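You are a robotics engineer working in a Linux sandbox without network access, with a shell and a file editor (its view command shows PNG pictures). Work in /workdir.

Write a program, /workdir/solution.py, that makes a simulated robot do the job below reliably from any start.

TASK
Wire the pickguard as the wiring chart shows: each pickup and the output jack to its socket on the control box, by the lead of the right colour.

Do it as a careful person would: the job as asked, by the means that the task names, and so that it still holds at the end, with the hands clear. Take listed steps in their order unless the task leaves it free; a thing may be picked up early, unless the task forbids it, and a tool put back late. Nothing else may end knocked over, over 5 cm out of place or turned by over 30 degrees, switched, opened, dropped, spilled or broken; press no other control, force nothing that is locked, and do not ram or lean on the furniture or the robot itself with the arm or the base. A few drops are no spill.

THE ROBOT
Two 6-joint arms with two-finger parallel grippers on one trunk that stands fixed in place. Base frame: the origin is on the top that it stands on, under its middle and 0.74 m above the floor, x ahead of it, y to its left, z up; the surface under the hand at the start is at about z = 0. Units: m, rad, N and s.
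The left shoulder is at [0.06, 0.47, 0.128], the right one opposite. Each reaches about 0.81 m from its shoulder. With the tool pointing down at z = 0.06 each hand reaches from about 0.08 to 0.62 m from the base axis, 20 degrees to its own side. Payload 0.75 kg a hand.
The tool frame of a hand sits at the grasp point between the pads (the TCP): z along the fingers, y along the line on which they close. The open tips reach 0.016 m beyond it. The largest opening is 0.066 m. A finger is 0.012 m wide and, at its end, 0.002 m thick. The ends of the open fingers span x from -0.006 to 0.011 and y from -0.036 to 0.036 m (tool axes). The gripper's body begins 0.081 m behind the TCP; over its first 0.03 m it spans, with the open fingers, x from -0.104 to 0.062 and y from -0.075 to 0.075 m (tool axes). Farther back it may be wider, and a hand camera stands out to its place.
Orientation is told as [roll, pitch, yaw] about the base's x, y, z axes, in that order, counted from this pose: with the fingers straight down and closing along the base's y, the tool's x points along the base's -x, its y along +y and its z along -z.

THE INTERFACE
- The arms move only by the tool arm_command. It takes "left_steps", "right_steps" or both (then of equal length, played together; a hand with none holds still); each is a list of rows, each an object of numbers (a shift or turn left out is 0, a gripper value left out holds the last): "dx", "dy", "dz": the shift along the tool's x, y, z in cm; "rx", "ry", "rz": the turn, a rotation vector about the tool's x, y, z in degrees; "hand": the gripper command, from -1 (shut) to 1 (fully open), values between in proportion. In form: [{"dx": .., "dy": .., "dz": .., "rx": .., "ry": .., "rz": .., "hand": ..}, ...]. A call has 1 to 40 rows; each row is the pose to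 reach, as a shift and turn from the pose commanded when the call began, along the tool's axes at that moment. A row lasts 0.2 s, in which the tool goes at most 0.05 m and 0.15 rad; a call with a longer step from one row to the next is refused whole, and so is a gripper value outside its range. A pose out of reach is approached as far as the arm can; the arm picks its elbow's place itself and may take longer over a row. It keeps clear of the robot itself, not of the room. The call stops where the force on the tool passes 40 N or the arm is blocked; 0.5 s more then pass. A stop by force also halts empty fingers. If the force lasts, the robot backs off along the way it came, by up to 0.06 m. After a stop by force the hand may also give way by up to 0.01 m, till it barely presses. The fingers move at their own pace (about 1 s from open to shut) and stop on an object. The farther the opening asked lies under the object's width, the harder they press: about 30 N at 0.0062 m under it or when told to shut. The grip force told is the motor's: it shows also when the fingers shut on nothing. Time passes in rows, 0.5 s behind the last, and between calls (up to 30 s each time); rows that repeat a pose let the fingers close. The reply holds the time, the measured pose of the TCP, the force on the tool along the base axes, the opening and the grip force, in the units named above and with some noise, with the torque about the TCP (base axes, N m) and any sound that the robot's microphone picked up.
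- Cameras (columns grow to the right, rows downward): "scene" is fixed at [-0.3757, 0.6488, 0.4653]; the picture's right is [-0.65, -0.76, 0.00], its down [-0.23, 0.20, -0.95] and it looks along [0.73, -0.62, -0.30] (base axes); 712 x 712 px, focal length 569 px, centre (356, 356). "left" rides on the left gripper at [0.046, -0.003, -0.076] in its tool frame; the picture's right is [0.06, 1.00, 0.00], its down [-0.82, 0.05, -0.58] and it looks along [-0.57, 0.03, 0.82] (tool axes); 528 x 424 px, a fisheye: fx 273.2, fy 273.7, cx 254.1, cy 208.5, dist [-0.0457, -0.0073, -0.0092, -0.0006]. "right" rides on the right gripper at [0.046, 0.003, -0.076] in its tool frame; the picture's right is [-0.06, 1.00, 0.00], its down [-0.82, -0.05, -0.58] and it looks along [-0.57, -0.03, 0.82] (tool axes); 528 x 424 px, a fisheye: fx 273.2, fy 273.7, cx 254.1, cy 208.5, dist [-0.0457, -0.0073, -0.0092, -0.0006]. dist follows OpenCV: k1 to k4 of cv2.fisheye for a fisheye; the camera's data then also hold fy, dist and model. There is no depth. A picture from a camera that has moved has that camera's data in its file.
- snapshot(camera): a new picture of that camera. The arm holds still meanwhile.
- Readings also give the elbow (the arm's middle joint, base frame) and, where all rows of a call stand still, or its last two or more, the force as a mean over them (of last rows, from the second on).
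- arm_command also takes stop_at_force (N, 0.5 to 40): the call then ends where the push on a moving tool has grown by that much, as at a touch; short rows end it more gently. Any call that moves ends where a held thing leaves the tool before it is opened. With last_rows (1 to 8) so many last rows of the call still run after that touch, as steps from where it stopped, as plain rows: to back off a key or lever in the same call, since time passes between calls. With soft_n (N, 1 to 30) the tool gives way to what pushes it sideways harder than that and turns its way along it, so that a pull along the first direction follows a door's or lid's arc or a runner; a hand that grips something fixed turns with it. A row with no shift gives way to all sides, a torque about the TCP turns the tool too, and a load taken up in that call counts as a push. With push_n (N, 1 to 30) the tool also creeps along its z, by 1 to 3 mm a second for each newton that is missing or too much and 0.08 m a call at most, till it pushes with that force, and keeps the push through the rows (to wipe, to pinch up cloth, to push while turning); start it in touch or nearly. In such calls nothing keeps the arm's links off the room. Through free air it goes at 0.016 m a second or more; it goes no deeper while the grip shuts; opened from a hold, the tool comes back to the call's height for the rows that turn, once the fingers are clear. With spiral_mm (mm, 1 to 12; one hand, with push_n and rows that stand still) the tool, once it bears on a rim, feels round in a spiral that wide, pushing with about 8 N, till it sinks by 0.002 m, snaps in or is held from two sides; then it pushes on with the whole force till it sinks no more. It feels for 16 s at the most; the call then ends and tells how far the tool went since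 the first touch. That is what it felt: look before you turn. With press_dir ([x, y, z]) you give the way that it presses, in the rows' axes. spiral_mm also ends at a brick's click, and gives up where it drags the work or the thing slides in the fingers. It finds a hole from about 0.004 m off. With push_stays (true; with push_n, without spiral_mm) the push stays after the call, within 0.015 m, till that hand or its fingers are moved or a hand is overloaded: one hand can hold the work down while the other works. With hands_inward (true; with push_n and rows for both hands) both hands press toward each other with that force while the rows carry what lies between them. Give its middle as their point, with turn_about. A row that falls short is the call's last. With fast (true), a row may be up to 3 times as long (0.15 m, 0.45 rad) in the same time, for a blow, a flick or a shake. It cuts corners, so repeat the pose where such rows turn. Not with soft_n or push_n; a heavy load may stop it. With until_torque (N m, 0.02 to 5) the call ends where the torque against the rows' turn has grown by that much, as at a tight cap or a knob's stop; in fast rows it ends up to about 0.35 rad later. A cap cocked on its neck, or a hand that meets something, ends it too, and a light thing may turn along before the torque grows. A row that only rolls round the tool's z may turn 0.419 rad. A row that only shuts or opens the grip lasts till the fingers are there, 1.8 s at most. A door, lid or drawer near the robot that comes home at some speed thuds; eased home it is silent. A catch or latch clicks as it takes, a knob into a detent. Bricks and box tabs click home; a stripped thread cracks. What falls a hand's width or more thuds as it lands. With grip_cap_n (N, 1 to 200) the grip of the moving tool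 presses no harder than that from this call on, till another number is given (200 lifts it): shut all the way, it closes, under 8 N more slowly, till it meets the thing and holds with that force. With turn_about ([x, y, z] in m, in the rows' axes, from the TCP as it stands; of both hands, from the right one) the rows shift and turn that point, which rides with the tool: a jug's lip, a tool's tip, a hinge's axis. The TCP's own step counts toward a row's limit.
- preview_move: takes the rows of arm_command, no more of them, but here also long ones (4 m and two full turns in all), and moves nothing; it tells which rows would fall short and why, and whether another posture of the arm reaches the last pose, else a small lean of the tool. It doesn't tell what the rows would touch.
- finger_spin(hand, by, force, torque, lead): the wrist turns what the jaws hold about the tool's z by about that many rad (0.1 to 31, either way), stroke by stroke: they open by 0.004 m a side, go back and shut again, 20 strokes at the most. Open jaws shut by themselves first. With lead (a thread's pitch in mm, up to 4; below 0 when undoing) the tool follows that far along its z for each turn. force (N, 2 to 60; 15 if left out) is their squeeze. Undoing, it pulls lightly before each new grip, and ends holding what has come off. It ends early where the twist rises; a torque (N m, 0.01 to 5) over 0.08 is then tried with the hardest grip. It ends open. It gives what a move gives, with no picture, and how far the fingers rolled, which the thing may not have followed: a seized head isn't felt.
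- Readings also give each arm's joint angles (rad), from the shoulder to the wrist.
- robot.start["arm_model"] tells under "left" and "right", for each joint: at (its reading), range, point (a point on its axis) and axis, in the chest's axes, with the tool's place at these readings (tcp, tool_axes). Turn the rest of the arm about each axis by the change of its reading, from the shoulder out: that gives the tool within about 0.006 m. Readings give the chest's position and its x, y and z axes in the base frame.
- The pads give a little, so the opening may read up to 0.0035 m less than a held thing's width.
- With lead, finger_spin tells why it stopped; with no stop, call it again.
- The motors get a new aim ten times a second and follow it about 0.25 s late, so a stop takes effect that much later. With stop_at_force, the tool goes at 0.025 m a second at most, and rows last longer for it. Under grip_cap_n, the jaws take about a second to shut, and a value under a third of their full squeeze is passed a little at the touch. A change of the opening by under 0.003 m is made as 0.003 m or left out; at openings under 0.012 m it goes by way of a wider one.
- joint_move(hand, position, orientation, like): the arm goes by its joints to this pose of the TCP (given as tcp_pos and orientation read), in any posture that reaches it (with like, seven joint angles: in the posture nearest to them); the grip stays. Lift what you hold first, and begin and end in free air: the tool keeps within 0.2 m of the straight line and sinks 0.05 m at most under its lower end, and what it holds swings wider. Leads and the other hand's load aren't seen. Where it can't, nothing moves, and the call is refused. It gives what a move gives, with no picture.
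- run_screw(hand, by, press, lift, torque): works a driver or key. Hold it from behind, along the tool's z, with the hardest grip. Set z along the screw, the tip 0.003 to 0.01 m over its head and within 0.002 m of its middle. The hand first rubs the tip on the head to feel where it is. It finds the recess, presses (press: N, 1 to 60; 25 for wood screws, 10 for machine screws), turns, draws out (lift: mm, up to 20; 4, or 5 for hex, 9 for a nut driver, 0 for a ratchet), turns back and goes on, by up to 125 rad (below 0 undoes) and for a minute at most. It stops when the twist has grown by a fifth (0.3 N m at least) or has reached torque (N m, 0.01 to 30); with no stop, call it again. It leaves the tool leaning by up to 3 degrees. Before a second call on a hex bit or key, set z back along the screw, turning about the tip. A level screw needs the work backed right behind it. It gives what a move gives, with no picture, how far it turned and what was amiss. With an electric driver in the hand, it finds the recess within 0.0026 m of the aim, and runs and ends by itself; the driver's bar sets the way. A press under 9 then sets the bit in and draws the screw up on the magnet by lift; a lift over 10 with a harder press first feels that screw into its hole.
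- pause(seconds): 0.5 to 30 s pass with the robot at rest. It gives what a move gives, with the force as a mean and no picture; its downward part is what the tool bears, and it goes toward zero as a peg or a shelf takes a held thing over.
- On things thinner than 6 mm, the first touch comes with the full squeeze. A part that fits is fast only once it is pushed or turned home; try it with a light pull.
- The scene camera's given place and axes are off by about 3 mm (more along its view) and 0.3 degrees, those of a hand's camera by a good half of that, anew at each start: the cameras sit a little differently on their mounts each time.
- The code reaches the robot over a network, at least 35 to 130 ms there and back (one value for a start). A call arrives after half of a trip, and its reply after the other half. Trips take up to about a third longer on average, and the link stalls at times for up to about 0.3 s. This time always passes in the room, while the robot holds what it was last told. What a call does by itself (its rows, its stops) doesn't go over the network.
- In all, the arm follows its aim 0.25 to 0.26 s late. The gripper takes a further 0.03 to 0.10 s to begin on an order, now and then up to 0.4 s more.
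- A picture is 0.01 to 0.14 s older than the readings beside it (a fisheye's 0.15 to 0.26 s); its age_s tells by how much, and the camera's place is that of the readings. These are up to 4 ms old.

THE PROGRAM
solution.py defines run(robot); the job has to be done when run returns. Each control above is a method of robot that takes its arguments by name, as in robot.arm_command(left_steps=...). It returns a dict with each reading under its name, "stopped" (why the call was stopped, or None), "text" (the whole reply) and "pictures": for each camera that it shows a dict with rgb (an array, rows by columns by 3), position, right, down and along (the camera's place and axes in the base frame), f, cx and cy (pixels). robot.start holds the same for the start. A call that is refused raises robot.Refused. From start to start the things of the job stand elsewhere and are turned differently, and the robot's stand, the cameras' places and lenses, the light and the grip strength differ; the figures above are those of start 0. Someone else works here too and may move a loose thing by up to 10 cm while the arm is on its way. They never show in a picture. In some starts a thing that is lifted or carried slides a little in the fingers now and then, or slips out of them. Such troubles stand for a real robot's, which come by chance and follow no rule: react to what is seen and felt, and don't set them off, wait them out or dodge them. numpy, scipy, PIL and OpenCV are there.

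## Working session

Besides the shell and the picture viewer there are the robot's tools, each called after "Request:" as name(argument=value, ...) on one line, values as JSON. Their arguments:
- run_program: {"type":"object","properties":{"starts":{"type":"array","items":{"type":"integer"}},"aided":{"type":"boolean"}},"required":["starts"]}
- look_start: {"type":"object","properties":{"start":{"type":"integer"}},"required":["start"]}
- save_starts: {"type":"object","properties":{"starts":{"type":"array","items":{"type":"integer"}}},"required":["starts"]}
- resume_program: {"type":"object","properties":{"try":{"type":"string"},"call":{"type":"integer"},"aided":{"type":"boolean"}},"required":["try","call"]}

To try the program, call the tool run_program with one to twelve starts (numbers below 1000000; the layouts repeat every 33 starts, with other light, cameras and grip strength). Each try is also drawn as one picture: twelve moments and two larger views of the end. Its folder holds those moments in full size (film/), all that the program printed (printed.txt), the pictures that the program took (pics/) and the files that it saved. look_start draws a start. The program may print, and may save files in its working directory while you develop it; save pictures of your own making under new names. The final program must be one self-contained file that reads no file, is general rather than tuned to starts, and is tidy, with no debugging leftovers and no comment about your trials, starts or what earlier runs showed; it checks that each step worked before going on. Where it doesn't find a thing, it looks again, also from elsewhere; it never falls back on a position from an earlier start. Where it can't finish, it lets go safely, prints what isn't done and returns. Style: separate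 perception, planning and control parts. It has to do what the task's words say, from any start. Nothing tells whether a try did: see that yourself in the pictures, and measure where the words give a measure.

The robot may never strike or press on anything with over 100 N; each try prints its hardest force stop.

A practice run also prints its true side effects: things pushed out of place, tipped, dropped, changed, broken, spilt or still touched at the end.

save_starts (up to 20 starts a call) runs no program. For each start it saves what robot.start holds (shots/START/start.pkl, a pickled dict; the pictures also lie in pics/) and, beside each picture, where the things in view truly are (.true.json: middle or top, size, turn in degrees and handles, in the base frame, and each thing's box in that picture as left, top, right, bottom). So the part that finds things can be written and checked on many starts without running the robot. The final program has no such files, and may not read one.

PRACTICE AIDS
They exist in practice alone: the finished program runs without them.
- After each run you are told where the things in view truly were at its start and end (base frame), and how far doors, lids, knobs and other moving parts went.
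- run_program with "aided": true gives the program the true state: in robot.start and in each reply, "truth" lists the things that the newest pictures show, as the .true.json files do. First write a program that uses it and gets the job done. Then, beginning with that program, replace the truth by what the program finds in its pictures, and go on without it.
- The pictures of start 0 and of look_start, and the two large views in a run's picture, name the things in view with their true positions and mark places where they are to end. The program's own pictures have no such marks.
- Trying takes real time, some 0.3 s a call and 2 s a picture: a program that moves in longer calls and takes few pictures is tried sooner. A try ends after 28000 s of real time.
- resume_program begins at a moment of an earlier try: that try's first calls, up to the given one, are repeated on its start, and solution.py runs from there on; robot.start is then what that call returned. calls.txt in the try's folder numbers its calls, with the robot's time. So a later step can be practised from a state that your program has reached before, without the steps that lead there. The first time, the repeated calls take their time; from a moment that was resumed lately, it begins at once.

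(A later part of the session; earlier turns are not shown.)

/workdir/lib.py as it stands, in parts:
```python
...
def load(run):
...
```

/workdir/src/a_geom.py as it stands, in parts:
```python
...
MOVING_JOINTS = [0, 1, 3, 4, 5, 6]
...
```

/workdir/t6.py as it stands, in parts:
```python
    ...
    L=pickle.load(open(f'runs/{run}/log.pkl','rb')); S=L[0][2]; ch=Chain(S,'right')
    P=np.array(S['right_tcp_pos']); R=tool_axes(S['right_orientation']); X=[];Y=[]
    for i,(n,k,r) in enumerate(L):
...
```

```bash
cd /workdir && cat src/c_plan.py src/d_arm.py
```

```text
# ============================================================================
# Planning
# ============================================================================

# The wiring chart: each lead's colour and its two sockets, in the order in which they are plugged.
WIRING = {"blue": ("B", "BRIDGE"), "yellow": ("M", "MIDDLE"), "red": ("JACK", "OUT"), "white": ("N", "NECK")}
CORD_REACH = {"blue": 0.17, "yellow": 0.19, "red": 0.15, "white": 0.26}     # from a socket, with slack to spare

GRIP_DEPTH = 0.011      # from the TCP down to the axis of a plug that is held with the finger tips on the table
EYE = np.array([-0.046, 0.0, 0.076])     # about where a hand has its camera, in the hand frame
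SHOULDER_REACH = 0.565
TRAVEL_HEIGHT = 0.10
PARKED = {"right": ((0.28, -0.45, 0.22), (0, 0, 0)), "left": ((0.28, 0.40, 0.22), (0, 0, 0))}

# Hand poses from which the bench is searched for the board, and for leads.
BOARD_SEARCH = [(0.36, -0.19, 0.20), (0.30, -0.22, 0.24), (0.38, -0.28, 0.22), (0.33, -0.12, 0.22)]
LOOKOUTS = ([("right", place, 0.0) for place in
             [(0.25, -0.45), (0.39, -0.47), (0.20, -0.28), (0.31, -0.28), (0.18, -0.10), (0.30, -0.10), (0.24, 0.03)]]
            + [("left", place, 0.0) for place in [(0.19, 0.14), (0.30, 0.14), (0.41, 0.15), (0.50, 0.22)]]
            + [("right", place, 1.5) for place in [(0.25, -0.38), (0.25, -0.20), (0.25, -0.03), (0.37, -0.35)]]
            + [("right", place, -1.2) for place in [(0.20, -0.32), (0.36, -0.20), (0.33, -0.05), (0.48, -0.46)]])
LOOKOUT_HEIGHT, LOOKOUT_PITCH = 0.16, 0.3

# Hand poses in the board frame, varied enough to tell the joints' offsets from the camera's.
SURVEY_POSES = {
    "right": [((-0.03, -0.17, 0.11), (0, 0.15, 0)), ((-0.06, -0.20, 0.09), (0, -0.3, 0.3)),
              ((-0.05, -0.05, 0.10), (0, -0.2, 0)), ((-0.14, 0.0, 0.11), (0, -0.1, 0.2)),
              ((-0.04, 0.11, 0.10), (0, 0.1, 0)), ((0.0, 0.08, 0.14), (0, 0, -1.2)),
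              ((-0.02, 0.0, 0.16), (0.35, 0.3, 0)), ((0.02, -0.08, 0.14), (0, 0, 1.3)),
              ((-0.05, -0.10, 0.13), (0, 0.45, 0.6)), ((0.0, 0.0, 0.17), (0, 0.1, 2.6))],
    "left": [((-0.05, 0.22, 0.14), (0, -0.1, -0.8)), ((-0.06, 0.19, 0.11), (0, -0.25, 0)),
             ((-0.16, 0.20, 0.11), (0, -0.2, -0.4)), ((-0.08, 0.21, 0.11), (-0.35, 0.2, 0.2)),
             ((0.0, 0.25, 0.12), (0, -0.1, -1.57)), ((0.04, 0.25, 0.15), (0.2, 0, -2.3)),
             ((-0.14, 0.30, 0.13), (0, -0.45, -0.9))]}


class Grasp:
    """A way to take a plug: by which arm, which way round, and with what lean of the hand."""

    def __init__(self, side, plug, yaw, backwards, lean, cost):
        self.side, self.plug, self.backwards, self.lean, self.cost = side, plug, backwards, lean, cost
        self.yaw, self.along, self.opening = yaw, 0.0, 0.022
        self.outward = 0

    @property
    def ready_to_insert(self):
        return self.side == "right" and not self.backwards and self.lean == 0

    @property
    def angles(self):
        yaw = self.yaw + wrap(self.plug.yaw + np.pi * self.backwards - self.yaw)
        return np.array([0.0, np.clip(self.plug.pitch, -0.6, 0.6) * (-1) ** self.backwards + self.lean, yaw])

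    @property
    def position(self):
        return self.plug.at(self.along) + hand_axes(self.angles)[:, 2] * (GRIP_DEPTH + 0.006 * abs(self.lean))

    def repeats(self, other):
        return ((self.side, self.backwards, self.lean) == (other.side, other.backwards, other.lean)
                and np.linalg.norm(self.plug.centre - other.plug.centre) < 0.01)

    def finger_points(self):
        """Points on the two open fingers, from their tips upward."""
        section = [(0.0, 0.0), (0.004, 0.0), (0.007, 0.010), (0.013, 0.026), (0.024, 0.05)]
        local = [(x, side * (self.opening / 2 + out), up - 0.016)
                 for x in (-0.010, -0.004, 0.003) for side in (-1, 1) for out, up in section]
        return self.position + np.array(local) @ hand_axes(self.angles).T

    def swept_points(self):
        """Points on the ground that the finger tips pass as they shut."""
        local = [(x, side * y, -0.014) for x in np.arange(-0.011, 0.005, 0.0015)
                 for side in (-1, 1) for y in np.arange(0.0075, self.opening / 2 + 0.005, 0.0015)]
        return self.position + np.array(local) @ hand_axes(self.angles).T

    def intrusion(self, board):
        """How deep the fingers would be in the board."""
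        points = self.finger_points()
        ground = ground_height(board, points)
        return np.max((ground - points[:, 2]) * (ground > 0))


def bearing(hand, position):
    """Direction and distance of a place from a hand's shoulder."""
    x, y = position[:2] - hand.chain.points[0, :2]
    return np.arctan2(y, x), np.hypot(x, y)


def lifted(hand, position, height):
    """The place at a height above a position, drawn toward the shoulder where it would be out of reach."""
    direction, distance = bearing(hand, position)
    excess = max(distance - np.sqrt(0.592 ** 2 - (height + 0.072) ** 2), 0)
    return np.r_[position[:2], height] - excess * heading(direction)


def wrist_yaws(hand, position, yaw):
    """The yaw with as many whole turns as the wrist allows at a place."""
    direction = bearing(hand, position)[0]
    return [y for y in wrap(yaw) + np.array([0, -2, 2]) * np.pi if abs(y - direction) < 2.8]


def outward_turn(plug, others):
    """The sense in which a plug turns away from the other plug of its lead, where that lies beside it; else 0."""
    for other in others:
        offset = other.centre - plug.centre
        if other is not plug and np.linalg.norm(offset) < 0.08 and plug.axis @ other.axis > 0.5:
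            return -np.sign(np.cross(plug.axis, offset)[2])
    return 0


def grasp_options(hands, plugs, tried):
    """All ways to take one of the plugs: the most direct first, those tried before late."""
    options = []
    for plug, (side, hand), backwards in itertools.product(plugs, hands.items(), (False, True)):
        distance = bearing(hand, plug.centre)[1]
        if distance > SHOULDER_REACH + 0.015:
            continue
        for yaw, lean in itertools.product(wrist_yaws(hand, plug.centre, plug.yaw + np.pi * backwards), (0, 0.4, -0.4)):
            grasp = Grasp(side, plug, yaw, backwards, lean, 0.0)
            grasp.outward = outward_turn(plug, plugs)
            grasp.cost = (3 * (not grasp.ready_to_insert) + 2 * abs(lean) + 0.2 * backwards + 4 * (plug.score < 0.7)
                          + 5 * max(0.22 - distance, distance - 0.5, 0) - plug.score + (side == "left") * plug.centre[1])
            if grasp.ready_to_insert and grasp.outward * yaw > 0:
                grasp.cost += 0.3 * abs(yaw)
            grasp.cost += 1.5 * sum(grasp.repeats(other) for other in tried)
            options.append(grasp)
    return sorted(options, key=lambda grasp: grasp.cost)


def fit_fingers(grasp, sighting, board):
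    """Set the grasp's place along the plug and its opening to keep clear of cords; gives the share left in the way."""
    best = (np.inf,)
    for grasp.along, grasp.opening in itertools.product((0.0, 0.002, -0.002, 0.004), (0.022, 0.017)):
        blocked = sighting.clutter(grasp.swept_points()) + (grasp.intrusion(board) > 0.003)
        best = min(best, (blocked + 2 * abs(grasp.along) + 2 * (0.022 - grasp.opening), blocked, grasp.along, grasp.opening))
    _, blocked, grasp.along, grasp.opening = best
    return blocked


def resting_places(hands, board, grasp, colour, tethered, others):
    """Hand poses that lay the held plug where the right hand can take it for its socket, the best first."""
    hand, socket = hands[grasp.side], board.socket(WIRING[colour][0])
    places = []
    for x, y in itertools.product(np.arange(-0.21, -0.11, 0.03), np.arange(-0.30, 0.26, 0.03)):
        centre = board.to_base([x, y, PLUG_RADIUS + 0.002])
        distance = bearing(hands["right"], centre)[1]
        if not 0.21 < distance < 0.52 or bearing(hand, centre)[1] > 0.55:
            continue
        cost = (3 * np.linalg.norm(centre - grasp.plug.centre) + 2 * np.linalg.norm(centre - socket) + 3 * abs(x + 0.16)
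                + sum(np.linalg.norm(centre - other.centre) < 0.045 for other in others)
                + 50 * tethered * max(np.linalg.norm(centre - socket) - CORD_REACH[colour], 0))
        for pin in np.radians([0, -30, 30, -60, 60, 90]):
            for yaw in wrist_yaws(hand, centre, pin + np.pi * grasp.backwards):
                swing = yaw - grasp.angles[2]
                angles = np.array([0.0, grasp.lean, yaw])
                position = centre + hand_axes(angles)[:, 2] * (GRIP_DEPTH + 0.006 * abs(grasp.lean))
                places.append((cost + 0.1 * abs(pin) + abs(swing) * (0.15 + 0.3 * (swing * grasp.outward < 0)),
                               position, angles))
    return [place[1:] for place in sorted(places, key=lambda place: place[0])]


# ============================================================================
# Control: one arm
# ============================================================================

FULL_OPENING = 0.066
DEAD_BAND = np.array([3.0, 0.0, 7.0, 3.0, 4.0, 3.0]) * 1e-3    # joint lag that friction holds, rad
SHOULDER_BAND = 0.032                                           # the same for the shoulder, per m of reach
STIFFNESS = np.array([75.0, 260.0, 220.0, 55.0, 100.0, 6.3])     # N m per rad of joint lag
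JOINT_TOLERANCE = np.array([0.7, 0.7, 0.9, 1.2, 1.2, 2.4]) * 1e-3
JOINT_MARGIN = 0.07


class Unreachable(Exception):
    """The arm can't get to a pose."""


class Arm:
    """One arm, moved in true poses: joint offsets and joint friction are made up for."""

    def __init__(self, robot, hand):
        self.robot, self.hand, self.side, self.chain = robot, hand, hand.side, hand.chain
        self.read(robot.start)
        self.aim = self.q.copy()

    def read(self, reply):
        self.reply = reply
        self.width = reply[self.side + "_gripper_width"]
        q = np.array(reply[self.side + "_joint angles"])[MOVING_JOINTS]
        position, _, jac = self.chain.forward(q)
        gain = jac[:3].T @ np.linalg.inv(jac[:3] @ jac[:3].T + 0.02 * np.eye(3))
        self.q = q + gain @ (reply[self.side + "_tcp_pos"] - position)

    def look(self):
        self.read(self.robot.pause(seconds=0.5))
        return View(self.hand, self.robot.snapshot(camera=self.side)["pictures"][self.side], self.q, self.width)

    @property
    def position(self):
        return self.chain.forward(self.q + self.hand.offset)[0]

    @property
    def angles(self):
        """True roll, pitch and yaw; the yaw counts whole turns of the wrist."""
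        angles = Rotation.from_matrix(self.chain.forward(self.q + self.hand.offset)[1] @ TOOL_DOWN).as_euler("xyz")
        wound = np.sign(self.chain.axes[0, 2]) * (self.q[0] - self.q[5])
        angles[2] = wound + wrap(angles[2] - wound)
        return angles

    def joints_for(self, position, angles, seed):
        q = self.chain.inverse(position, tool_axes(angles), seed + self.hand.offset)
        if q is None:
            raise Unreachable
        q = q - self.hand.offset
        if np.any(q < self.chain.limits[:, 0] + JOINT_MARGIN) or np.any(q > self.chain.limits[:, 1] - JOINT_MARGIN):
            raise Unreachable
        return q

    def path(self, stations, step=0.035, swing=0.13):
        """Joint angles along straight lines through (position, angles) stations."""
        position, angles, q, path = self.position, self.angles, self.q, []
        for to_position, to_angles in stations:
            shift, rotation = np.subtract(to_position, position), np.subtract(to_angles, angles)
            count = int(np.ceil(max(np.linalg.norm(shift) / step, np.linalg.norm(rotation) / swing, 0.01)))
            for part in np.arange(1, count + 1) / count:
                q = self.joints_for(position + part * shift, angles + part * rotation, q)
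                path.append(q)
            position, angles = np.array(to_position, float), np.array(to_angles, float)
        return path

    def can_follow(self, stations):
        """Whether the stations are in reach and clear of the robot's own body."""
        try:
            path = self.path(stations, 0.05, 0.3)
        except Unreachable:
            return False
        path = path[::-1][::1 + len(path) // 40][::-1]
        return "fall short" not in self.robot.preview_move(**{self.side + "_steps": self.rows(path)})["text"]

    def route(self, position, angles, *then, height=TRAVEL_HEIGHT):
        """Stations that lead over the things on the bench to a pose, from which the stations then can follow; or None."""
        here, position, now = self.position, np.array(position, float), self.angles
        rise = [(lifted(self.hand, here, height), now)] if here[2] < height - 0.01 else []
        over = [(lifted(self.hand, position, height), angles)] if position[2] < height - 0.01 else []
        middle = (here + position) / 2
        open_air = self.chain.points[0] * [1, 1, 0] + 0.34 * heading(bearing(self.hand, middle)[0]) + UP * (height + 0.03)
        for detour in ([], [(open_air, now), (open_air, angles)]):
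            stations = rise + detour + over + [(position, angles)]
            if self.can_follow(stations + list(then)):
                return stations
        return None

    def go(self, position, angles, opening=None, tolerance=0.015, height=TRAVEL_HEIGHT):
        stations = self.route(position, angles, height=height)
        if stations is None:
            raise Unreachable
        self.move(*stations, opening=opening, tolerance=tolerance)

    def move(self, *stations, opening=None, step=0.035, tolerance=0.004):
        self.play(self.path(stations, step), opening)
        position, angles = stations[-1]
        for _ in range(4):
            if (np.linalg.norm(self.position - position) < tolerance
                    and np.linalg.norm(self.angles - angles) < 0.01 + 8 * tolerance):
                return
            if self.reply["stopped"] or np.linalg.norm(self.position - position) > 0.03:
                #D note('move fell short', self.position - position, self.reply['text'].split('\n')[-2:])
                raise Unreachable
            self.play([self.joints_for(position, angles, self.q)])

    def draw_back(self):
        """Draw the hand back along its fingers."""
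        position = self.position + 0.045 * hand_axes(self.angles)[:, 2]
        self.move((lifted(self.hand, position, position[2]), self.angles), tolerance=0.012)

    def play(self, path, opening=None):
        """Follow a joint path in free air, with each joint's aim ahead by its dead band."""
        q, lead, aims = self.q.copy(), self.aim - self.q, []
        for target in path:
            moves = np.abs(target - q) > JOINT_TOLERANCE
            lead = np.where(moves, np.sign(target - q) * self.band(target), lead)
            q = np.where(moves, target, q)
            aims.append(q + lead)
        before = path[-2] if len(path) > 1 else self.q
        self.send(aims, opening)
        # A joint that has just moved rests at the edge of its dead band, which tells where its aim is.
        band = self.band(self.q)
        lead = np.clip(self.aim - self.q, -band, band)
        self.aim = self.q + np.where((self.q - before) * np.sign(lead) > 0.002, np.sign(lead) * band, lead)

    def band(self, q):
        return DEAD_BAND + np.eye(6)[1] * SHOULDER_BAND * bearing(self.hand, self.chain.forward(q)[0])[1]

    def press(self, position, angles, lead, force, point):
        """Aim at a pose, and beyond it by the joint lag that makes the hand push with a force at a point."""
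        q = self.joints_for(position, angles, self.q)
        jac = self.chain.forward(q + self.hand.offset)[2]
        self.send([q + lead + jac.T @ np.r_[force, np.cross(point - position, force)] / STIFFNESS])

    def relax(self):
        self.send([self.q])

    def grip(self, opening):
        self.send([self.aim], opening)

    def rows(self, aims):
        position, axes, _ = self.chain.forward(self.aim)
        rows = []
        for aim in aims:
            to_position, to_axes, _ = self.chain.forward(aim)
            values = np.r_[axes.T @ (to_position - position) * 100, np.degrees(rotvec(axes.T @ to_axes))]
            rows.append(dict(zip(("dx", "dy", "dz", "rx", "ry", "rz"), map(float, values))))
        return rows

    def send(self, aims, opening=None):
        """Play joint aims as rows of arm_command, with more put between them where a step would be too long."""
        spaced = [self.aim]
        for aim in aims:
            last = spaced[-1]
            (a, a_axes, _), (b, b_axes, _) = self.chain.forward(last), self.chain.forward(aim)
            count = 1 + int(max(np.linalg.norm(b - a) / 0.046, np.linalg.norm(rotvec(a_axes.T @ b_axes)) / 0.143))
            spaced += [last + (aim - last) * k / count for k in range(1, count + 1)]
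        for first in range(1, len(spaced), 18):
            rows = self.rows(spaced[first:first + 18])
            if opening is not None:
                rows = [dict(row, hand=float(np.clip(2 * opening / FULL_OPENING - 1, -1, 1))) for row in rows]
            self.read(self.robot.arm_command(**{self.side + "_steps": rows}))
            self.aim = spaced[first + len(rows) - 1].copy()
            #D if self.reply['stopped'] or 'out of reach' in self.reply['text']: note('STOP', self.reply['text'].split('\n')[-1][:150])
            if self.reply["stopped"] or "out of reach" in self.reply["text"]:
                self.aim = self.q.copy()
                return
```

```bash
cd /workdir && cat src/e_task.py
```

```text
# ============================================================================
# Control: the job
# ============================================================================

HELD_WIDTH = (0.0075, 0.0105)       # what the gripper reads on a plug's body
PIN_LENGTH = PIN_TIP - BODY_HALF
HOME_GAP = 0.002
RELEASE_OPENING = 0.02


class Job:
    def __init__(self, robot):
        self.robot = robot
        self.hands = {side: Hand(robot.start, side) for side in ("right", "left")}
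        self.arms = {side: Arm(robot, hand) for side, hand in self.hands.items()}
        self.survey = Survey(list(self.hands.values()), (*BOARD_SEARCH[0][:2], 0.0))
        self.board = self.survey.board
        self.filled = {}        # socket: colour of the plug in it
        self.seen = {colour: [] for colour in COLOURS}
        self.tried = []         # grasps
        self.parked = set()

    # ---- arms

    def use(self, side):
        """An arm, with the other one out of its way."""
        for other in self.arms:
            if other != side:
                self.park(other)
        self.parked.discard(side)
        return self.arms[side]

    def park(self, side):
        if side not in self.parked:
            self.arms[side].go(*PARKED[side], opening=FULL_OPENING)
            self.parked.add(side)

    def view_from(self, side, position, angles):
        """A view from a hand pose; None if the arm can't get there."""
        arm = self.use(side)
        try:
            arm.go(position, np.array(angles, float), opening=FULL_OPENING)
        except Unreachable:
            return None
        return arm.look()

    # ---- finding things

    def locate_board(self):
        """Find the board and learn the hands' errors from it."""
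        for position in BOARD_SEARCH:
            view = self.view_from("right", position, (0, 0, 0))
            if view is not None and self.survey.add(view):
                break
        else:
            return False
        for side, poses in SURVEY_POSES.items():
            for position, angles in poses:
                view = self.view_from(side, self.board.to_base(position), np.add(angles, UP * self.board.pose[2]))
                if view is not None:
                    self.survey.add(view)
            counts = self.survey.refine()
            #D note('survey', side, np.array(counts), self.board.pose * 1000, self.hands[side].errors * 1000)
        #D keep(self)
        for colour in COLOURS:
            self.seen[colour] = distinct([plug for view, _ in self.survey.views for plug in self.loose_plugs(view, colour)
                                          if plug.score > 0.75])
        return sum(count > 60 for count, (view, _) in zip(counts, self.survey.views) if view.hand.side == "right") >= 5

    def sighting(self, view, colour):
        return Sighting(view, colour, self.board, [plug_in_socket(self.board, socket) for socket in self.filled])

    def loose_plugs(self, view, colour):
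        return [plug for plug in find_plugs(self.sighting(view, colour), self.board)
                if 0.05 < plug.centre[0] < 0.65 and -0.65 < plug.centre[1] < 0.36]

    def search(self, colour, thorough):
        """The loose plugs of a lead, looked for first where they were seen last."""
        wanted = sum(socket not in self.filled for socket in WIRING[colour])
        hint = self.seen[colour][0].centre if self.seen[colour] else self.board.socket(WIRING[colour][0]) - [0.15, 0, 0]
        plugs = []
        for side, place, yaw in sorted(LOOKOUTS, key=lambda at: np.linalg.norm(
                at[1] - 0.04 * heading(at[2])[:2] - hint[:2]) + 0.08 * (at[2] != 0)):
            view = self.view_from(side, (*place, LOOKOUT_HEIGHT), (0, LOOKOUT_PITCH, yaw))
            if view is not None:
                plugs = distinct(plugs + self.loose_plugs(view, colour))
            if sum(plug.score > 0.75 for plug in plugs) >= wanted and not thorough:
                break
        self.seen[colour] = plugs[:wanted + 2]
        #D note('search', colour, [show(p) for p in plugs[:4]])
        return self.seen[colour]

    def inspect(self, grasp, colour):
        """Look at a grasp's plug closely from the sides and from above; gives it and the last sighting, or None."""
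        sightings, angles = [], (0, grasp.lean, grasp.angles[2])
        for sideways in (0.045, -0.045, 0.0):
            for part in (1.0, 0.5):
                position = grasp.plug.centre + hand_axes(angles) @ [0.02 * part, sideways * part, 0.085]
                view = self.view_from(grasp.side, position, angles)
                if view is not None:
                    sightings.append(self.sighting(view, colour))
                    break
        if not sightings:
            return None
        starts = [plug for plug in find_plugs(sightings[-1], self.board)
                  if np.linalg.norm(plug.centre - grasp.plug.centre) < 0.025]
        plug = max((fit_plug(sightings, start) for start in starts[:1] + [grasp.plug]), key=lambda plug: plug.score)
        #D note('inspect', len(sightings), show(plug), truth(colour, plug))
        if plug.score < 0.6 or abs(wrap(plug.yaw - grasp.plug.yaw)) > 0.6:
            return None
        return settled(plug, self.board), sightings[-1]

    # ---- taking and laying down

    def approach(self, grasp):
        """The way to a grasp; None if there is none."""
        arm = self.use(grasp.side)
        above = grasp.position + 0.05 * hand_axes(grasp.angles)[:, 2]
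        above = lifted(arm.hand, above, above[2])
        margin = 0.008 * heading(bearing(arm.hand, above)[0]) + 0.003 * UP
        return arm.route(above, grasp.angles, (grasp.position, grasp.angles), (grasp.position - margin, grasp.angles))

    def choose_grasp(self, colour, thorough):
        """The best grasp on a loose plug of a lead, after a close look; None if there is none."""
        inspected, cramped = {}, []
        for grasp in grasp_options(self.hands, self.search(colour, thorough), self.tried):
            key = id(grasp.plug), grasp.side
            if inspected.get(key, True) is None or self.approach(grasp) is None:
                continue
            if key not in inspected:
                inspected[key] = self.inspect(grasp, colour)
            if inspected[key] is not None:
                grasp.plug, sighting = inspected[key]
                blocked = fit_fingers(grasp, sighting, self.board)
                #D note('grasp', grasp.side, grasp.backwards, grasp.lean, grasp.angles, grasp.along, grasp.opening, 'blocked', blocked)
                if blocked < 0.03 and grasp.cost < min(cramped, default=(np.inf,))[0]:
                    return grasp
                cramped.append((grasp.cost + 20 * blocked, len(cramped), grasp))
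                if grasp.cost > min(cramped)[0]:
                    break
        return min(cramped)[2] if cramped else None

    def pick(self, grasp):
        """Carry out a grasp and lift the plug; gives the plug in the hand frame, or None."""
        self.tried.append(grasp)
        arm, angles, position, stations = self.arms[grasp.side], grasp.angles, grasp.position, self.approach(grasp)
        if stations is None:
            return None
        up, level = hand_axes(angles)[:, 2], grasp.plug.pitch == 0
        arm.move(*stations, opening=grasp.opening)
        arm.move((position + 0.022 * up, angles), tolerance=0.003)
        for height in (0.016, 0.011, 0.006, 0.003, 0.0, -0.003, -0.006)[:None if level else 5]:
            arm.play([arm.joints_for(position + height * up, angles, arm.q)])
            above = (arm.position - position) @ up
            #D note('  down', height * 1000, (arm.position - position) @ hand_axes(angles) * 1000, (arm.angles - angles) * 1000)
            if height < 0.01 and above > height + 0.002:
                break
        held = None
        if above < 0.0055:
            arm.grip(0.0)
            centre = (grasp.plug.centre - arm.position) @ hand_axes(arm.angles)
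            held = Plug((centre[0], 0, min(centre[2] + 0.002, -GRIP_DEPTH) if level else centre[2]),
                        0.0, grasp.plug.pitch - arm.angles[1])
            #D note('shut', arm.width, centre * 1000, show(held))
        if held is not None and HELD_WIDTH[0] < arm.width < HELD_WIDTH[1] + 0.003:
            start = arm.position
            arm.play([arm.joints_for(start + 0.014 * up, angles, arm.q)])
            if (arm.position - start) @ up < 0.004:
                held = None
        else:
            held = None
        if held is None:
            arm.grip(grasp.opening)
        arm.draw_back()
        return held if arm.width > HELD_WIDTH[0] else None

    def lay_down(self, grasp, colour):
        """Lay the held plug where it can be taken for its socket."""
        arm = self.arms[grasp.side]
        others = [plug for other in COLOURS for plug in self.seen[other]]
        places = resting_places(self.hands, self.board, grasp, colour, colour in self.filled.values(), others)
        for position, angles in places[:60]:
            stations = arm.route(position, angles, height=0.075)
            if stations is not None:
                arm.move(*stations, tolerance=0.003)
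                #D note('laid', arm.position * 1000, arm.angles, arm.width)
                self.seen[colour].insert(0, Plug(position, angles[2], 0.0))
                break
        self.let_go(arm)

    @staticmethod
    def let_go(arm):
        arm.grip(RELEASE_OPENING)
        arm.draw_back()

    # ---- plugging in

    def plug_in(self, held, colour, socket):
        """Bring the held plug's pin into the socket and push it home; gives whether the plug is in the socket."""
        arm = self.arms["right"]
        line = Line(self.board, socket, held)
        arm.go(*line.pose(-0.035, (0, 0.012)), height=0.085)
        for offset in ((0, 0), (0, 0.0015), (0, -0.0015), (0.0015, 0), (-0.0015, 0), (0, 0.003), (0, -0.003)):
            if arm.width < HELD_WIDTH[0]:
                return False
            arm.move(line.pose(-0.035, offset), tolerance=0.003)
            #D arm.look(); note('held', colour, socket, arm.width, show(held), 'hand', arm.position * 1000, truth(colour, Plug(arm.position, 0, 0)))
            for depth in (-0.022, -0.014, -0.008, -0.003):
                arm.play(arm.path([line.pose(depth, offset)], 0.004))
            #D note('glide', line.error(arm) * 1000)
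            lead = arm.aim - arm.q
            if self.push(arm, line, offset, lead, 0.0, 8.0, 0.005):
                self.push(arm, line, line.error(arm)[1:], lead, 6.0, 20.0, PIN_LENGTH + 0.003)
                arm.relax()
                #D arm.look()
                self.let_go(arm)
                return True
            #D arm.look()
            arm.relax()
            arm.move((arm.position - 0.012 * line.axis, arm.angles), step=0.004, tolerance=0.01)
        return False

    def push(self, arm, line, offset, lead, force, most, deepest, sideways=0.0):
        """Push along a line, harder each time it sticks, till the plug clicks or is that deep; gives whether it did."""
        for _ in range(40):
            depth = line.error(arm)[0]
            position, angles = line.pose(depth + 0.002, offset)
            arm.press(position, angles, lead, line.axes @ [force, sideways, 0], line.hole)
            #D note('  push', force, sideways, line.error(arm) * 1000, arm.reply['right_force'], arm.width, arm.reply.get('heard', ''))
            if line.error(arm)[0] > deepest or "snap" in str(arm.reply.get("heard", "")):
                return True
            if arm.reply["stopped"] or arm.width < 0.002:
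                return False
            if line.error(arm)[0] - depth < 0.0007:
                if force >= most:
                    return False
                force += 2.0
        return False

    def gap_at(self, socket, colour):
        """Look down on a socket: how far its plug is from home, or None if it has none."""
        for eye, yaw in (((-0.008, 0.0), 0.0), ((-0.012, 0.0), -1.3), ((-0.02, -0.02), 0.0)):
            angles = (0, 0.1, self.board.pose[2] + yaw)
            position = self.board.to_base([eye[0], SOCKETS[socket] + eye[1], 0.18]) - hand_axes(angles) @ EYE
            view = self.view_from("right", position, angles)
            gap = None if view is None else measure_gap(view, colour, self.board, socket)
            if gap is not None:
                return gap
        return None

    def push_home(self, socket, gap):
        """Take a plug that hangs in its socket by its boot, and push on its shoulder; rock it where it binds."""
        arm = self.use("right")
        line = Line(self.board, socket, Plug((0.017, 0, -GRIP_DEPTH), 0.0, 0.0))
        depth = PIN_LENGTH - gap
        arm.go(*line.pose(depth - 0.006, (0, 0.03)), opening=RELEASE_OPENING, height=0.085)
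        arm.move(line.pose(depth - 0.006), tolerance=0.002)
        for back in (0.003, 0.0):
            arm.play([arm.joints_for(*line.pose(depth - back), arm.q)])
        lead = arm.aim - arm.q
        arm.grip(0.0)
        #D note('boot', arm.width, line.error(arm) * 1000)
        for force, sideways in ((4.0, 0.0), (18.0, -2.0), (18.0, -4.0), (18.0, 0.0), (18.0, 2.0), (18.0, 4.0)):
            if self.push(arm, line, (0, 0), lead, force, 22.0, PIN_LENGTH + 0.008, sideways) or arm.reply["stopped"]:
                break
        arm.relax()
        self.let_go(arm)

    def secure(self, socket, colour):
        """See that a socket's plug is home, and push it there if it isn't; gives whether it is."""
        gap = self.gap_at(socket, colour)
        for _ in range(3):
            if gap is None or gap < HOME_GAP:
                break
            self.push_home(socket, gap)
            gap = self.gap_at(socket, colour)
        if gap is None:
            self.filled.pop(socket, None)
        else:
            self.filled[socket] = colour
        return gap is not None and gap < HOME_GAP

    # ---- the whole

    def fill(self, socket, colour, thorough):
        """One attempt at a socket: take a plug, and either plug it in or lay it ready for that."""
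        grasp = self.choose_grasp(colour, thorough)
        held = None if grasp is None else self.pick(grasp)
        if held is None:
            return
        self.seen[colour] = [plug for plug in self.seen[colour] if np.linalg.norm(plug.centre - grasp.plug.centre) > 0.02]
        if grasp.ready_to_insert and self.plug_in(held, colour, socket):
            self.secure(socket, colour)
        elif self.arms[grasp.side].width > HELD_WIDTH[0]:
            self.lay_down(grasp, colour)

    def safely(self, step, *arguments):
        """Do a step; if an arm can't follow, leave whatever the hands hold and lift them clear."""
        try:
            return step(*arguments)
        except (Unreachable, self.robot.Refused):
            #D import traceback; note(traceback.format_exc())
            for side, arm in self.arms.items():
                if side not in self.parked:
                    with contextlib.suppress(Unreachable, self.robot.Refused):
                        self.let_go(arm)
            return None

    def do(self):
        """Do the job; gives what is left undone."""
        if not self.safely(self.locate_board):
            return ["the pickguard was not found"]
        sockets = [(socket, colour) for colour, ends in WIRING.items() for socket in ends]
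        for _ in range(3):
            for socket, colour in sockets:
                for attempt in range(7):
                    if socket not in self.filled:
                        self.safely(self.fill, socket, colour, attempt == 4)
            undone = [f"the {colour} plug is not home in {socket}" for socket, colour in sockets
                      if not self.safely(self.secure, socket, colour)]
            if not undone:
                break
            #D break
        return undone


class Line:
    """The line along which a held plug goes into a socket."""

    def __init__(self, board, socket, held):
        self.hole, self.axes, self.axis = board.socket(socket), board.axes, board.axes[:, 0]
        self.tip = held.at(PIN_TIP)
        self.angles = np.array([0.0, -held.pitch, board.pose[2] - held.yaw])

    def pose(self, depth, offset=(0, 0)):
        """The hand's pose with the pin's tip that deep, and that far left of and above the line."""
        return self.hole + self.axes @ np.r_[depth, offset] - hand_axes(self.angles) @ self.tip, self.angles

    def error(self, arm):
        """How deep the pin's tip is, and how far left of and above the line."""
        return (arm.position + hand_axes(arm.angles) @ self.tip - self.hole) @ self.axes


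def run(robot):
    #D robot = spy(robot)
    job = Job(robot)
    undone = job.do()
    for side in job.arms:
        job.safely(job.park, side)
    print("Not done: " + "; ".join(undone) if undone else "All four leads are plugged in as the chart shows.")
```

```bash
cd /workdir && cat dev.py build.py mk.py lib.py tr.sh
```

```text
# ---- development logging
import pickle as _pk, time as _tm
FORCE_BOOT = False
class Spy:
    def __init__(s, robot):
        s._r = robot; s.start = robot.start; s.Refused = robot.Refused; s.log = [('start', {}, robot.start)]; s.out = open('trace.txt', 'w'); s.n = 0; s.truth = []; s.t = 0
    def __getattr__(s, name):
        f = getattr(s._r, name)
        def call(**k):
            r = f(**k); s.n += 1; s.log.append((name, k, {a: b for a, b in r.items() if a != 'truth' or name == 'snapshot'})); s.t = r.get('time', s.t)
            if name == 'snapshot': s.truth = r.get('truth', [])
            if 'heard' in r and r['heard'] != 'snap': note('HEARD', r['heard'])
            return r
        return call
def spy(robot):
    global SPY; SPY = Spy(robot); return SPY
def note(*a): print('[%d]' % SPY.n, *a, file=SPY.out); SPY.out.flush()
def show(p): return '(%.1f %.1f %.1f y%.0f p%.1f s%.2f)' % (*(p.centre * 1000), np.degrees(p.yaw), np.degrees(p.pitch), p.score)
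def truth(colour, p):
    T = [t for t in SPY.truth if t['name'] == colour + ' plug']
    if not T: return ''
    t = min(T, key=lambda t: np.linalg.norm(p.centre - t['centre'])); return 'TRUE %s y%d t%d' % (np.array(t['centre']) * 1000, t['yaw'] + 90, t['tilt'])
def keep(job): _pk.dump((job.board.pose, {k: h.errors for k, h in job.hands.items()}), open('cal.pkl', 'wb'))
np.set_printoptions(precision=2, suppress=True, linewidth=250)
_run = run
def run(robot):
    try: _run(robot)
    finally: _pk.dump(SPY.log, open('log.pkl', 'wb'))
import sys,re,glob
s=''.join(open(f).read() for f in sorted(glob.glob('/workdir/src/*.py')))
if sys.argv[1]=='final': s=re.sub(r'^ *#D .*\n','',s,flags=re.M)
else: s=re.sub(r'^( *)#D ',r'\1',s,flags=re.M)+open('/workdir/dev.py').read()+'\n'.join(sys.argv[2:])+'\n'
open('/workdir/solution.py','w').write(s); compile(s,'solution.py','exec')
import sys,pickle,base64,subprocess,zlib
run,exp=sys.argv[1:3]
L=pickle.load(open(f'/workdir/runs/{run}/log.pkl','rb')); S=dict(L[0][2]); S.pop('truth',None)
S['pictures']={k:{a:b for a,b in v.items() if a!='rgb'} for k,v in S['pictures'].items()}
cal=pickle.load(open(f'/workdir/runs/{run}/cal.pkl','rb'))
blob=base64.b64encode(zlib.compress(pickle.dumps((S,cal)))).decode()
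code=f'''
import base64,zlib
def resumed(robot):
    S,cal=_pk.loads(zlib.decompress(base64.b64decode({blob!r})))
    robot=spy(robot); now=robot.pause(seconds=0.5); robot.start=S; robot.log[0]=('start',{{}},S)
    job=Job(robot); job.board.pose=cal[0]
    for k,a in job.arms.items():
        a.hand.errors=cal[1][k]; a.read(now); a.aim=a.q.copy()
    keep(job)
    return job
'''+open(exp).read()
subprocess.run(['python3','/workdir/build.py','dev',code]+sys.argv[3:],check=True)
import pickle,glob,sys,time,os
for f in ('a_geom','b_view','b_board','b_plug'):
    if os.path.exists(f'/workdir/src/{f}.py'): exec(open(f'/workdir/src/{f}.py').read())
np.set_printoptions(precision=2,suppress=True,linewidth=200)
def dots(im,pts,col,k=2,r=1.1):
    for p in np.reshape(pts,(-1,2)): cv2.circle(im,tuple((((p+.5)*k-.5)*16).clip(-9e4,9e4).astype(int).tolist()),int(16*r),col,-1,cv2.LINE_AA,4)
def big(v,k=2): return cv2.resize(v.rgb,None,fx=k,fy=k,interpolation=cv2.INTER_CUBIC).clip(0,255).astype(np.uint8)
def save(ims,cols=2,name='v/m.png'):
    h=max(i.shape[0] for i in ims); w=max(i.shape[1] for i in ims); ims=[np.pad(i,((0,h-i.shape[0]),(0,w-i.shape[1]),(0,0))) for i in ims]
    ims+=[0*ims[0]]*(-len(ims)%cols); cv2.imwrite('/workdir/'+name,np.vstack([np.hstack(ims[i:i+cols]) for i in range(0,len(ims),cols)])[...,::-1])
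def load(run):
    L=pickle.load(open(f'/workdir/runs/{run}/log.pkl','rb')); S=L[0][2]; H={k:Hand(S,k) for k in ('right','left')}; last=S; V=[]
    for i,(n,k,r) in enumerate(L):
        if 'right_tcp_pos' in r: last=r
        if n=='snapshot' and k['camera'] in H:
            s=k['camera']; v=View(H[s],r['pictures'][s],np.array(last[s+'_joint angles'])[MOVING_JOINTS],last[s+'_gripper_width']); v.n=i; v.truth=r.get('truth'); v.width=last[s+'_gripper_width']; V.append(v)
    b=None
    if os.path.exists(f'/workdir/runs/{run}/cal.pkl'):
        p,e=pickle.load(open(f'/workdir/runs/{run}/cal.pkl','rb')); b=Board(p)
        for k in H: H[k].errors=e[k]
    return L,H,V,b
#!/bin/bash
# tr.sh run [from to] : compact trace
awk -F'[][]' -v a=${2:-0} -v b=${3:-99999} '/^\[/{n=$2} n>=a && n<=b' runs/$1/trace.txt | grep -v '^\[[0-9]*\]   ' | grep -v '^    \|^$' | cut -c1-${W:-170}
```

```bash
cd /workdir && ls runs | tail -15; ls runs/018_start4; ./tr.sh 018_start4 380 480 | head -70; grep -n -A14 Traceback runs/018_start4/trace.txt | head -60
```

```text
012_start0
013_start18
013_start4
014_start0
015_start0
016_start0
017_start0
018_start1
018_start2
018_start3
018_start4
018_start5
018_start6
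018_start7
018_start8
cal.pkl
calls.txt
film
film.png
log.pkl
pics
printed.txt
solution.py
trace.txt
[390] inspect 3 (289.0 -128.5 5.8 y88 p0.3 s0.99) TRUE [ 293. -128.    5.] y87 t90
[390] grasp right False 0 [0.   0.   1.54] 0.0 0.022 blocked 0.0
[401] shut 0.009 [ -1.17  -0.25 -10.13] (-1.2 0.0 -11.0 y0 p0.3 s0.00)
[410] held yellow MIDDLE 0.009 (-1.2 0.0 -11.0 y0 p0.3 s0.00) hand [339.46 -49.98  50.09] TRUE [346. -53.  40.] y0 t89
[414] glide [-2.67  0.27  2.1 ]
[435] gap MIDDLE [ 0.49 -0.17  4.1 ] [1.]
[439] search red ['(297.3 -416.5 5.0 y215 p0.0 s0.97)', '(273.7 -381.6 5.0 y213 p0.0 s0.88)', '(376.8 -392.4 5.0 y352 p0.0 s0.57)', '(363.2 -386.7 5.0 y13 p0.0 s0.51)']
[449] inspect 2 (296.0 -416.8 6.6 y214 p-2.2 s0.95) TRUE [ 296. -420.    5.] y213 t90
[449] grasp right False 0 [ 0.    0.   -2.54] 0.004 0.017 blocked 0.06512434
[449] Traceback (most recent call last):
  File "solution.py", line 1278, in safely
  File "solution.py", line 1265, in fill
  File "solution.py", line 1104, in choose_grasp
  File "solution.py", line 1062, in search
  File "solution.py", line 1018, in view_from
  File "solution.py", line 1007, in use
  File "solution.py", line 1013, in park
  File "solution.py", line 900, in go
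<run_path>.Unreachable
[450] Traceback (most recent call last):
  File "solution.py", line 1278, in safely
  File "solution.py", line 1265, in fill
  File "solution.py", line 1104, in choose_grasp
  File "solution.py", line 1062, in search
  File "solution.py", line 1018, in view_from
  File "solution.py", line 1007, in use
  File "solution.py", line 1013, in park
  File "solution.py", line 900, in go
<run_path>.Unreachable
[451] Traceback (most recent call last):
  File "solution.py", line 1278, in safely
  File "solution.py", line 1265, in fill
  File "solution.py", line 1104, in choose_grasp
  File "solution.py", line 1062, in search
  File "solution.py", line 1018, in view_from
  File "solution.py", line 1007, in use
  File "solution.py", line 1013, in park
  File "solution.py", line 900, in go
<run_path>.Unreachable
[452] Traceback (most recent call last):
  File "solution.py", line 1278, in safely
  File "solution.py", line 1265, in fill
  File "solution.py", line 1104, in choose_grasp
  File "solution.py", line 1062, in search
  File "solution.py", line 1018, in view_from
  File "solution.py", line 1007, in use
  File "solution.py", line 1013, in park
  File "solution.py", line 900, in go
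<run_path>.Unreachable
[453] Traceback (most recent call last):
  File "solution.py", line 1278, in safely
  File "solution.py", line 1265, in fill
  File "solution.py", line 1104, in choose_grasp
  File "solution.py", line 1062, in search
  File "solution.py", line 1018, in view_from
  File "solution.py", line 1007, in use
  File "solution.py", line 1013, in park
  File "solution.py", line 900, in go
<run_path>.Unreachable
[454] Traceback (most recent call last):
  File "solution.py", line 1278, in safely
  File "solution.py", line 1265, in fill
  File "solution.py", line 1104, in choose_grasp
  File "solution.py", line 1062, in search
  File "solution.py", line 1018, in view_from
  File "solution.py", line 1007, in use
  File "solution.py", line 1013, in park
  File "solution.py", line 900, in go
<run_path>.Unreachable
[455] Traceback (most recent call last):
169:[449] Traceback (most recent call last):
170-  File "solution.py", line 1278, in safely
171-    return step(*arguments)
172-  File "solution.py", line 1265, in fill
173-    grasp = self.choose_grasp(colour, thorough)
174-  File "solution.py", line 1104, in choose_grasp
175-    for grasp in grasp_options(self.hands, self.search(colour, thorough), self.tried):
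176-                                           ~~~~~~~~~~~^^^^^^^^^^^^^^^^^^
177-  File "solution.py", line 1062, in search
178-    view = self.view_from(side, (*place, LOOKOUT_HEIGHT), (0, LOOKOUT_PITCH, yaw))
179-  File "solution.py", line 1018, in view_from
180-    arm = self.use(side)
181-  File "solution.py", line 1007, in use
182-    self.park(other)
183-    ~~~~~~~~~^^^^^^^
--
191:[450] Traceback (most recent call last):
192-  File "solution.py", line 1278, in safely
193-    return step(*arguments)
194-  File "solution.py", line 1265, in fill
195-    grasp = self.choose_grasp(colour, thorough)
196-  File "solution.py", line 1104, in choose_grasp
197-    for grasp in grasp_options(self.hands, self.search(colour, thorough), self.tried):
198-                                           ~~~~~~~~~~~^^^^^^^^^^^^^^^^^^
199-  File "solution.py", line 1062, in search
200-    view = self.view_from(side, (*place, LOOKOUT_HEIGHT), (0, LOOKOUT_PITCH, yaw))
201-  File "solution.py", line 1018, in view_from
202-    arm = self.use(side)
203-  File "solution.py", line 1007, in use
204-    self.park(other)
205-    ~~~~~~~~~^^^^^^^
--
213:[451] Traceback (most recent call last):
214-  File "solution.py", line 1278, in safely
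215-    return step(*arguments)
216-  File "solution.py", line 1265, in fill
217-    grasp = self.choose_grasp(colour, thorough)
218-  File "solution.py", line 1104, in choose_grasp
219-    for grasp in grasp_options(self.hands, self.search(colour, thorough), self.tried):
220-                                           ~~~~~~~~~~~^^^^^^^^^^^^^^^^^^
221-  File "solution.py", line 1062, in search
222-    view = self.view_from(side, (*place, LOOKOUT_HEIGHT), (0, LOOKOUT_PITCH, yaw))
223-  File "solution.py", line 1018, in view_from
224-    arm = self.use(side)
225-  File "solution.py", line 1007, in use
226-    self.park(other)
227-    ~~~~~~~~~^^^^^^^
--
235:[452] Traceback (most recent call last):
236-  File "solution.py", line 1278, in safely
237-    return step(*arguments)
238-  File "solution.py", line 1265, in fill
239-    grasp = self.choose_grasp(colour, thorough)
240-  File "solution.py", line 1104, in choose_grasp
241-    for grasp in grasp_options(self.hands, self.search(colour, thorough), self.tried):
242-                                           ~~~~~~~~~~~^^^^^^^^^^^^^^^^^^
243-  File "solution.py", line 1062, in search
244-    view = self.view_from(side, (*place, LOOKOUT_HEIGHT), (0, LOOKOUT_PITCH, yaw))
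245-  File "solution.py", line 1018, in view_from
246-    arm = self.use(side)
```

```bash
cd /workdir && ./tr.sh 018_start8 560 1100 | head -120
```

```text
[563] inspect 3 (317.5 121.1 7.4 y203 p-4.3 s0.77) TRUE [318. 118.   5.] y202 t90
[563] grasp left False 0 [ 0.    0.   -2.74] 0.0 0.022 blocked 0.0
[573] shut 0.0092 [  0.16   0.25 -11.22] (0.2 0.0 -11.0 y0 p0.0 s0.00)
[577] laid [198.69  24.93  16.79] [ 0.01  0.01 -1.05] 0.0088
[585] search white ['(325.5 68.9 5.0 y318 p0.0 s1.00)', '(200.0 23.7 5.0 y285 p0.0 s1.00)', '(210.4 172.2 5.0 y342 p0.0 s0.59)']
[598] inspect 3 (200.1 22.7 4.5 y285 p-1.9 s1.00) TRUE [203.  21.   5.] y-75 t90
[598] grasp right False 0 [ 0.   0.  -1.3] 0.0 0.022 blocked 0.0
[610] shut 0.0088 [ 0.04 -2.25 -8.33] (0.0 0.0 -11.0 y0 p-0.4 s0.00)
[617] held white N 0.0088 (0.0 0.0 -11.0 y0 p-0.4 s0.00) hand [ 292.23 -214.63   47.03] TRUE [ 297. -215.   37.] y0 t90
[621] glide [-2.1  -0.97  0.22]
[642] gap N [-0.15  0.37  8.78] [0.96]
[648] search white ['(302.2 50.6 5.0 y50 p0.0 s0.93)']
[657] STOP stops so far: 4, the hardest at 46 N
[659] inspect 2 (303.5 53.3 3.8 y50 p-0.1 s0.87) TRUE [308.  52.   5.] y48 t90
[659] grasp right False 0 [0.   0.   0.87] 0.0 0.022 blocked 0.0
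[671] shut 0.0092 [ -1.29  -0.88 -12.38] (-1.3 0.0 -11.0 y0 p0.5 s0.00)
[678] held white NECK 0.0092 (-1.3 0.0 -11.0 y0 p0.5 s0.00) hand [291.88 -46.53  50.95] TRUE [294. -47.  39.] y0 t89
[682] glide [-4.02  0.97 -0.77]
[704] gap NECK [ 0.07 -0.2   4.91] [0.98]
[708] gap B [-0.25  0.24  0.4 ] [0.99]
[712] gap BRIDGE [0.1  0.08 9.78] [1.]
[716] gap M [ 0.06  0.44 14.78] [1.]
[720] gap MIDDLE [0.7  0.11 8.2 ] [1.]
[724] gap JACK [-0.63 -0.32 -0.7 ] [1.]
[728] gap OUT [ -0.63   0.31 -16.04] [0.98]
[732] gap N [-0.38  0.2   1.04] [0.96]
[736] gap NECK [-0.31 -0.05 15.62] [1.]
```

```bash
cd /workdir && cat > t12.py <<'E'
from lib import *
import sys
run,a,b=sys.argv[1],int(sys.argv[2]),int(sys.argv[3])
L=pickle.load(open(f'runs/{run}/log.pkl','rb'))
for i,(n,k,r) in enumerate(L):
    if a<=i<=b:
        side=[s for s in ('right','left') if s+'_steps' in k]
        if n=='preview_move': print(i,'preview',side,len(k[side[0]+'_steps']),r['text'][:260].replace('\n',' | '))
        elif n=='arm_command':
            s=side[0]; print(i,s,len(k[s+'_steps']),np.array(r[s+'_tcp_pos'])*1000,np.array(r[s+'_orientation']),'q',np.array(r[s+'_joint angles'])[MOVING_JOINTS],'F',r[s+'_force'],'w',r[s+'_gripper_width'],r['stopped'] or '',r.get('heard',''), '|', [l[:200] for l in r['text'].split('\n') if 'reach' in l] or '')
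        else: print(i,n,k)
E
python3 t12.py 018_start4 436 452; python3 t12.py 018_start8 643 660; python3 t12.py 018_start1 480 490
```

```text
436 preview ['right'] 9 every row is in reach
437 right 13 [ 252.2 -454.   161.4] [-0.01  0.28 -0.06] q [ 0.06 -0.34  2.17  0.02  1.59  0.12] F [6.8, 0.8, 1.2] w 0.0658   | 
438 pause {'seconds': 0.5}
439 snapshot {'camera': 'right'}
440 preview ['right'] 12 every row is in reach
441 preview ['right'] 10 every row is in reach
442 right 18 [ 303.7 -469.1  108.2] [ 0.02  0.02 -2.33] q [-0.   -0.31  2.31  0.01  1.11  2.33] F [-7.1, -0.4, -0.9] w 0.0658   | 
443 right 3 [ 308.7 -470.1   92.7] [ 0.02  0.   -2.58] q [ 0.02 -0.26  2.32 -0.02  1.06  2.61] F [1.3, 0.0, 4.3] w 0.0658   | 
444 pause {'seconds': 0.5}
445 snapshot {'camera': 'right'}
446 preview ['right'] 3 every row is in reach
447 right 4 [ 260.2 -395.3   91.1] [ 0.03  0.01 -2.6 ] q [ 0.38 -0.38  2.42 -0.03  1.08  2.98] F [0.5, 0.5, 4.6] w 0.0658   | 
448 pause {'seconds': 0.5}
449 snapshot {'camera': 'right'}
450 right 1 [ 259.9 -395.3   88.8] [ 0.02  0.   -2.6 ] q [ 0.38 -0.37  2.43 -0.03  1.08  2.98] F [4.4, 2.7, 2.4] w 0.0202   | 
451 right 1 [ 259.7 -395.3   88.7] [ 0.02 -0.   -2.6 ] q [ 0.38 -0.37  2.43 -0.03  1.08  2.98] F [3.5, 2.2, 1.2] w 0.0202   | 
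452 right 1 [ 259.6 -395.3   88.6] [ 0.02 -0.   -2.6 ] q [ 0.38 -0.37  2.43 -0.03  1.08  2.98] F [3.6, 2.0, 1.9] w 0.0202   | 
643 preview ['right'] 6 every row is in reach
644 right 9 [ 278.1 -449.3  220.9] [0.04 0.01 0.01] q [ 0.06 -0.46  2.04  0.04  1.57  0.05] F [7.0, 0.6, 2.7] w 0.066   | 
645 preview ['left'] 6 every row is in reach
646 left 9 [414.  144.  162.5] [-0.03  0.3   0.02] q [0.66 0.61 0.91 0.22 1.83 0.72] F [-12.2, 9.6, -3.7] w 0.0656   | 
647 pause {'seconds': 0.5}
648 snapshot {'camera': 'left'}
649 preview ['left'] 6 every row is in reach
650 left 9 [280.9 393.5 218.3] [-0.04 -0.01  0.03] q [ 0.3  -0.43  2.02  0.04  1.52  0.33] F [6.0, -2.4, 2.9] w 0.0656   | 
651 preview ['right'] 14 every row is in reach
652 preview ['right'] 11 every row is in reach
653 right 15 [356.2  28.1  80.1] [0.   0.03 0.88] q [1.03 1.07 0.31 0.01 1.8  0.15] F [-5.1, -9.0, -0.6] w 0.066   | 
654 pause {'seconds': 0.5}
655 snapshot {'camera': 'right'}
656 preview ['right'] 3 every row is in reach
657 right 3 [318.   50.4  90. ] [0.01 0.01 0.89] q [1.11 1.05 0.31 0.01 1.8  0.22] F [1.0, 2.8, 1.5] w 0.066   | ['right hand out of reach, approached as far as the arm can: row 3 (row 3: the arm is stretched; short by 0.01 m and 0.0 rad)']
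658 pause {'seconds': 0.5}
659 snapshot {'camera': 'right'}
660 preview ['right'] 6 every row is in reach
480 preview ['right'] 18 right hand would fall short: row 16, 17, 18 (row 16: the arm would meet the robot's body; short by 0.025 m and 0.0 rad; no clear posture reaches the last pose from here)
481 preview ['right'] 11 every row is in reach
482 preview ['right'] 8 every row is in reach
483 right 17 [ 269.4 -460.6   94.8] [ 0.   -0.46 -2.01] q [ 0.35 -0.17  2.3  -0.33  1.36  2.48] F [-6.3, -2.8, -1.2] w 0.066   | 
484 pause {'seconds': 0.5}
485 snapshot {'camera': 'right'}
486 preview ['right'] 2 every row is in reach
487 right 3 [ 203.6 -425.8   93.4] [ 0.01 -0.45 -2.02] q [ 0.6  -0.32  2.44 -0.23  1.41  2.71] F [7.3, 4.2, -1.2] w 0.066   | ["right hand out of reach, approached as far as the arm can: row 3 (row 3: the arm would meet the robot's body; short by 0.011 m and 0.0 rad)"]
488 pause {'seconds': 0.5}
489 snapshot {'camera': 'right'}
490 preview ['right'] 2 every row is in reach
```

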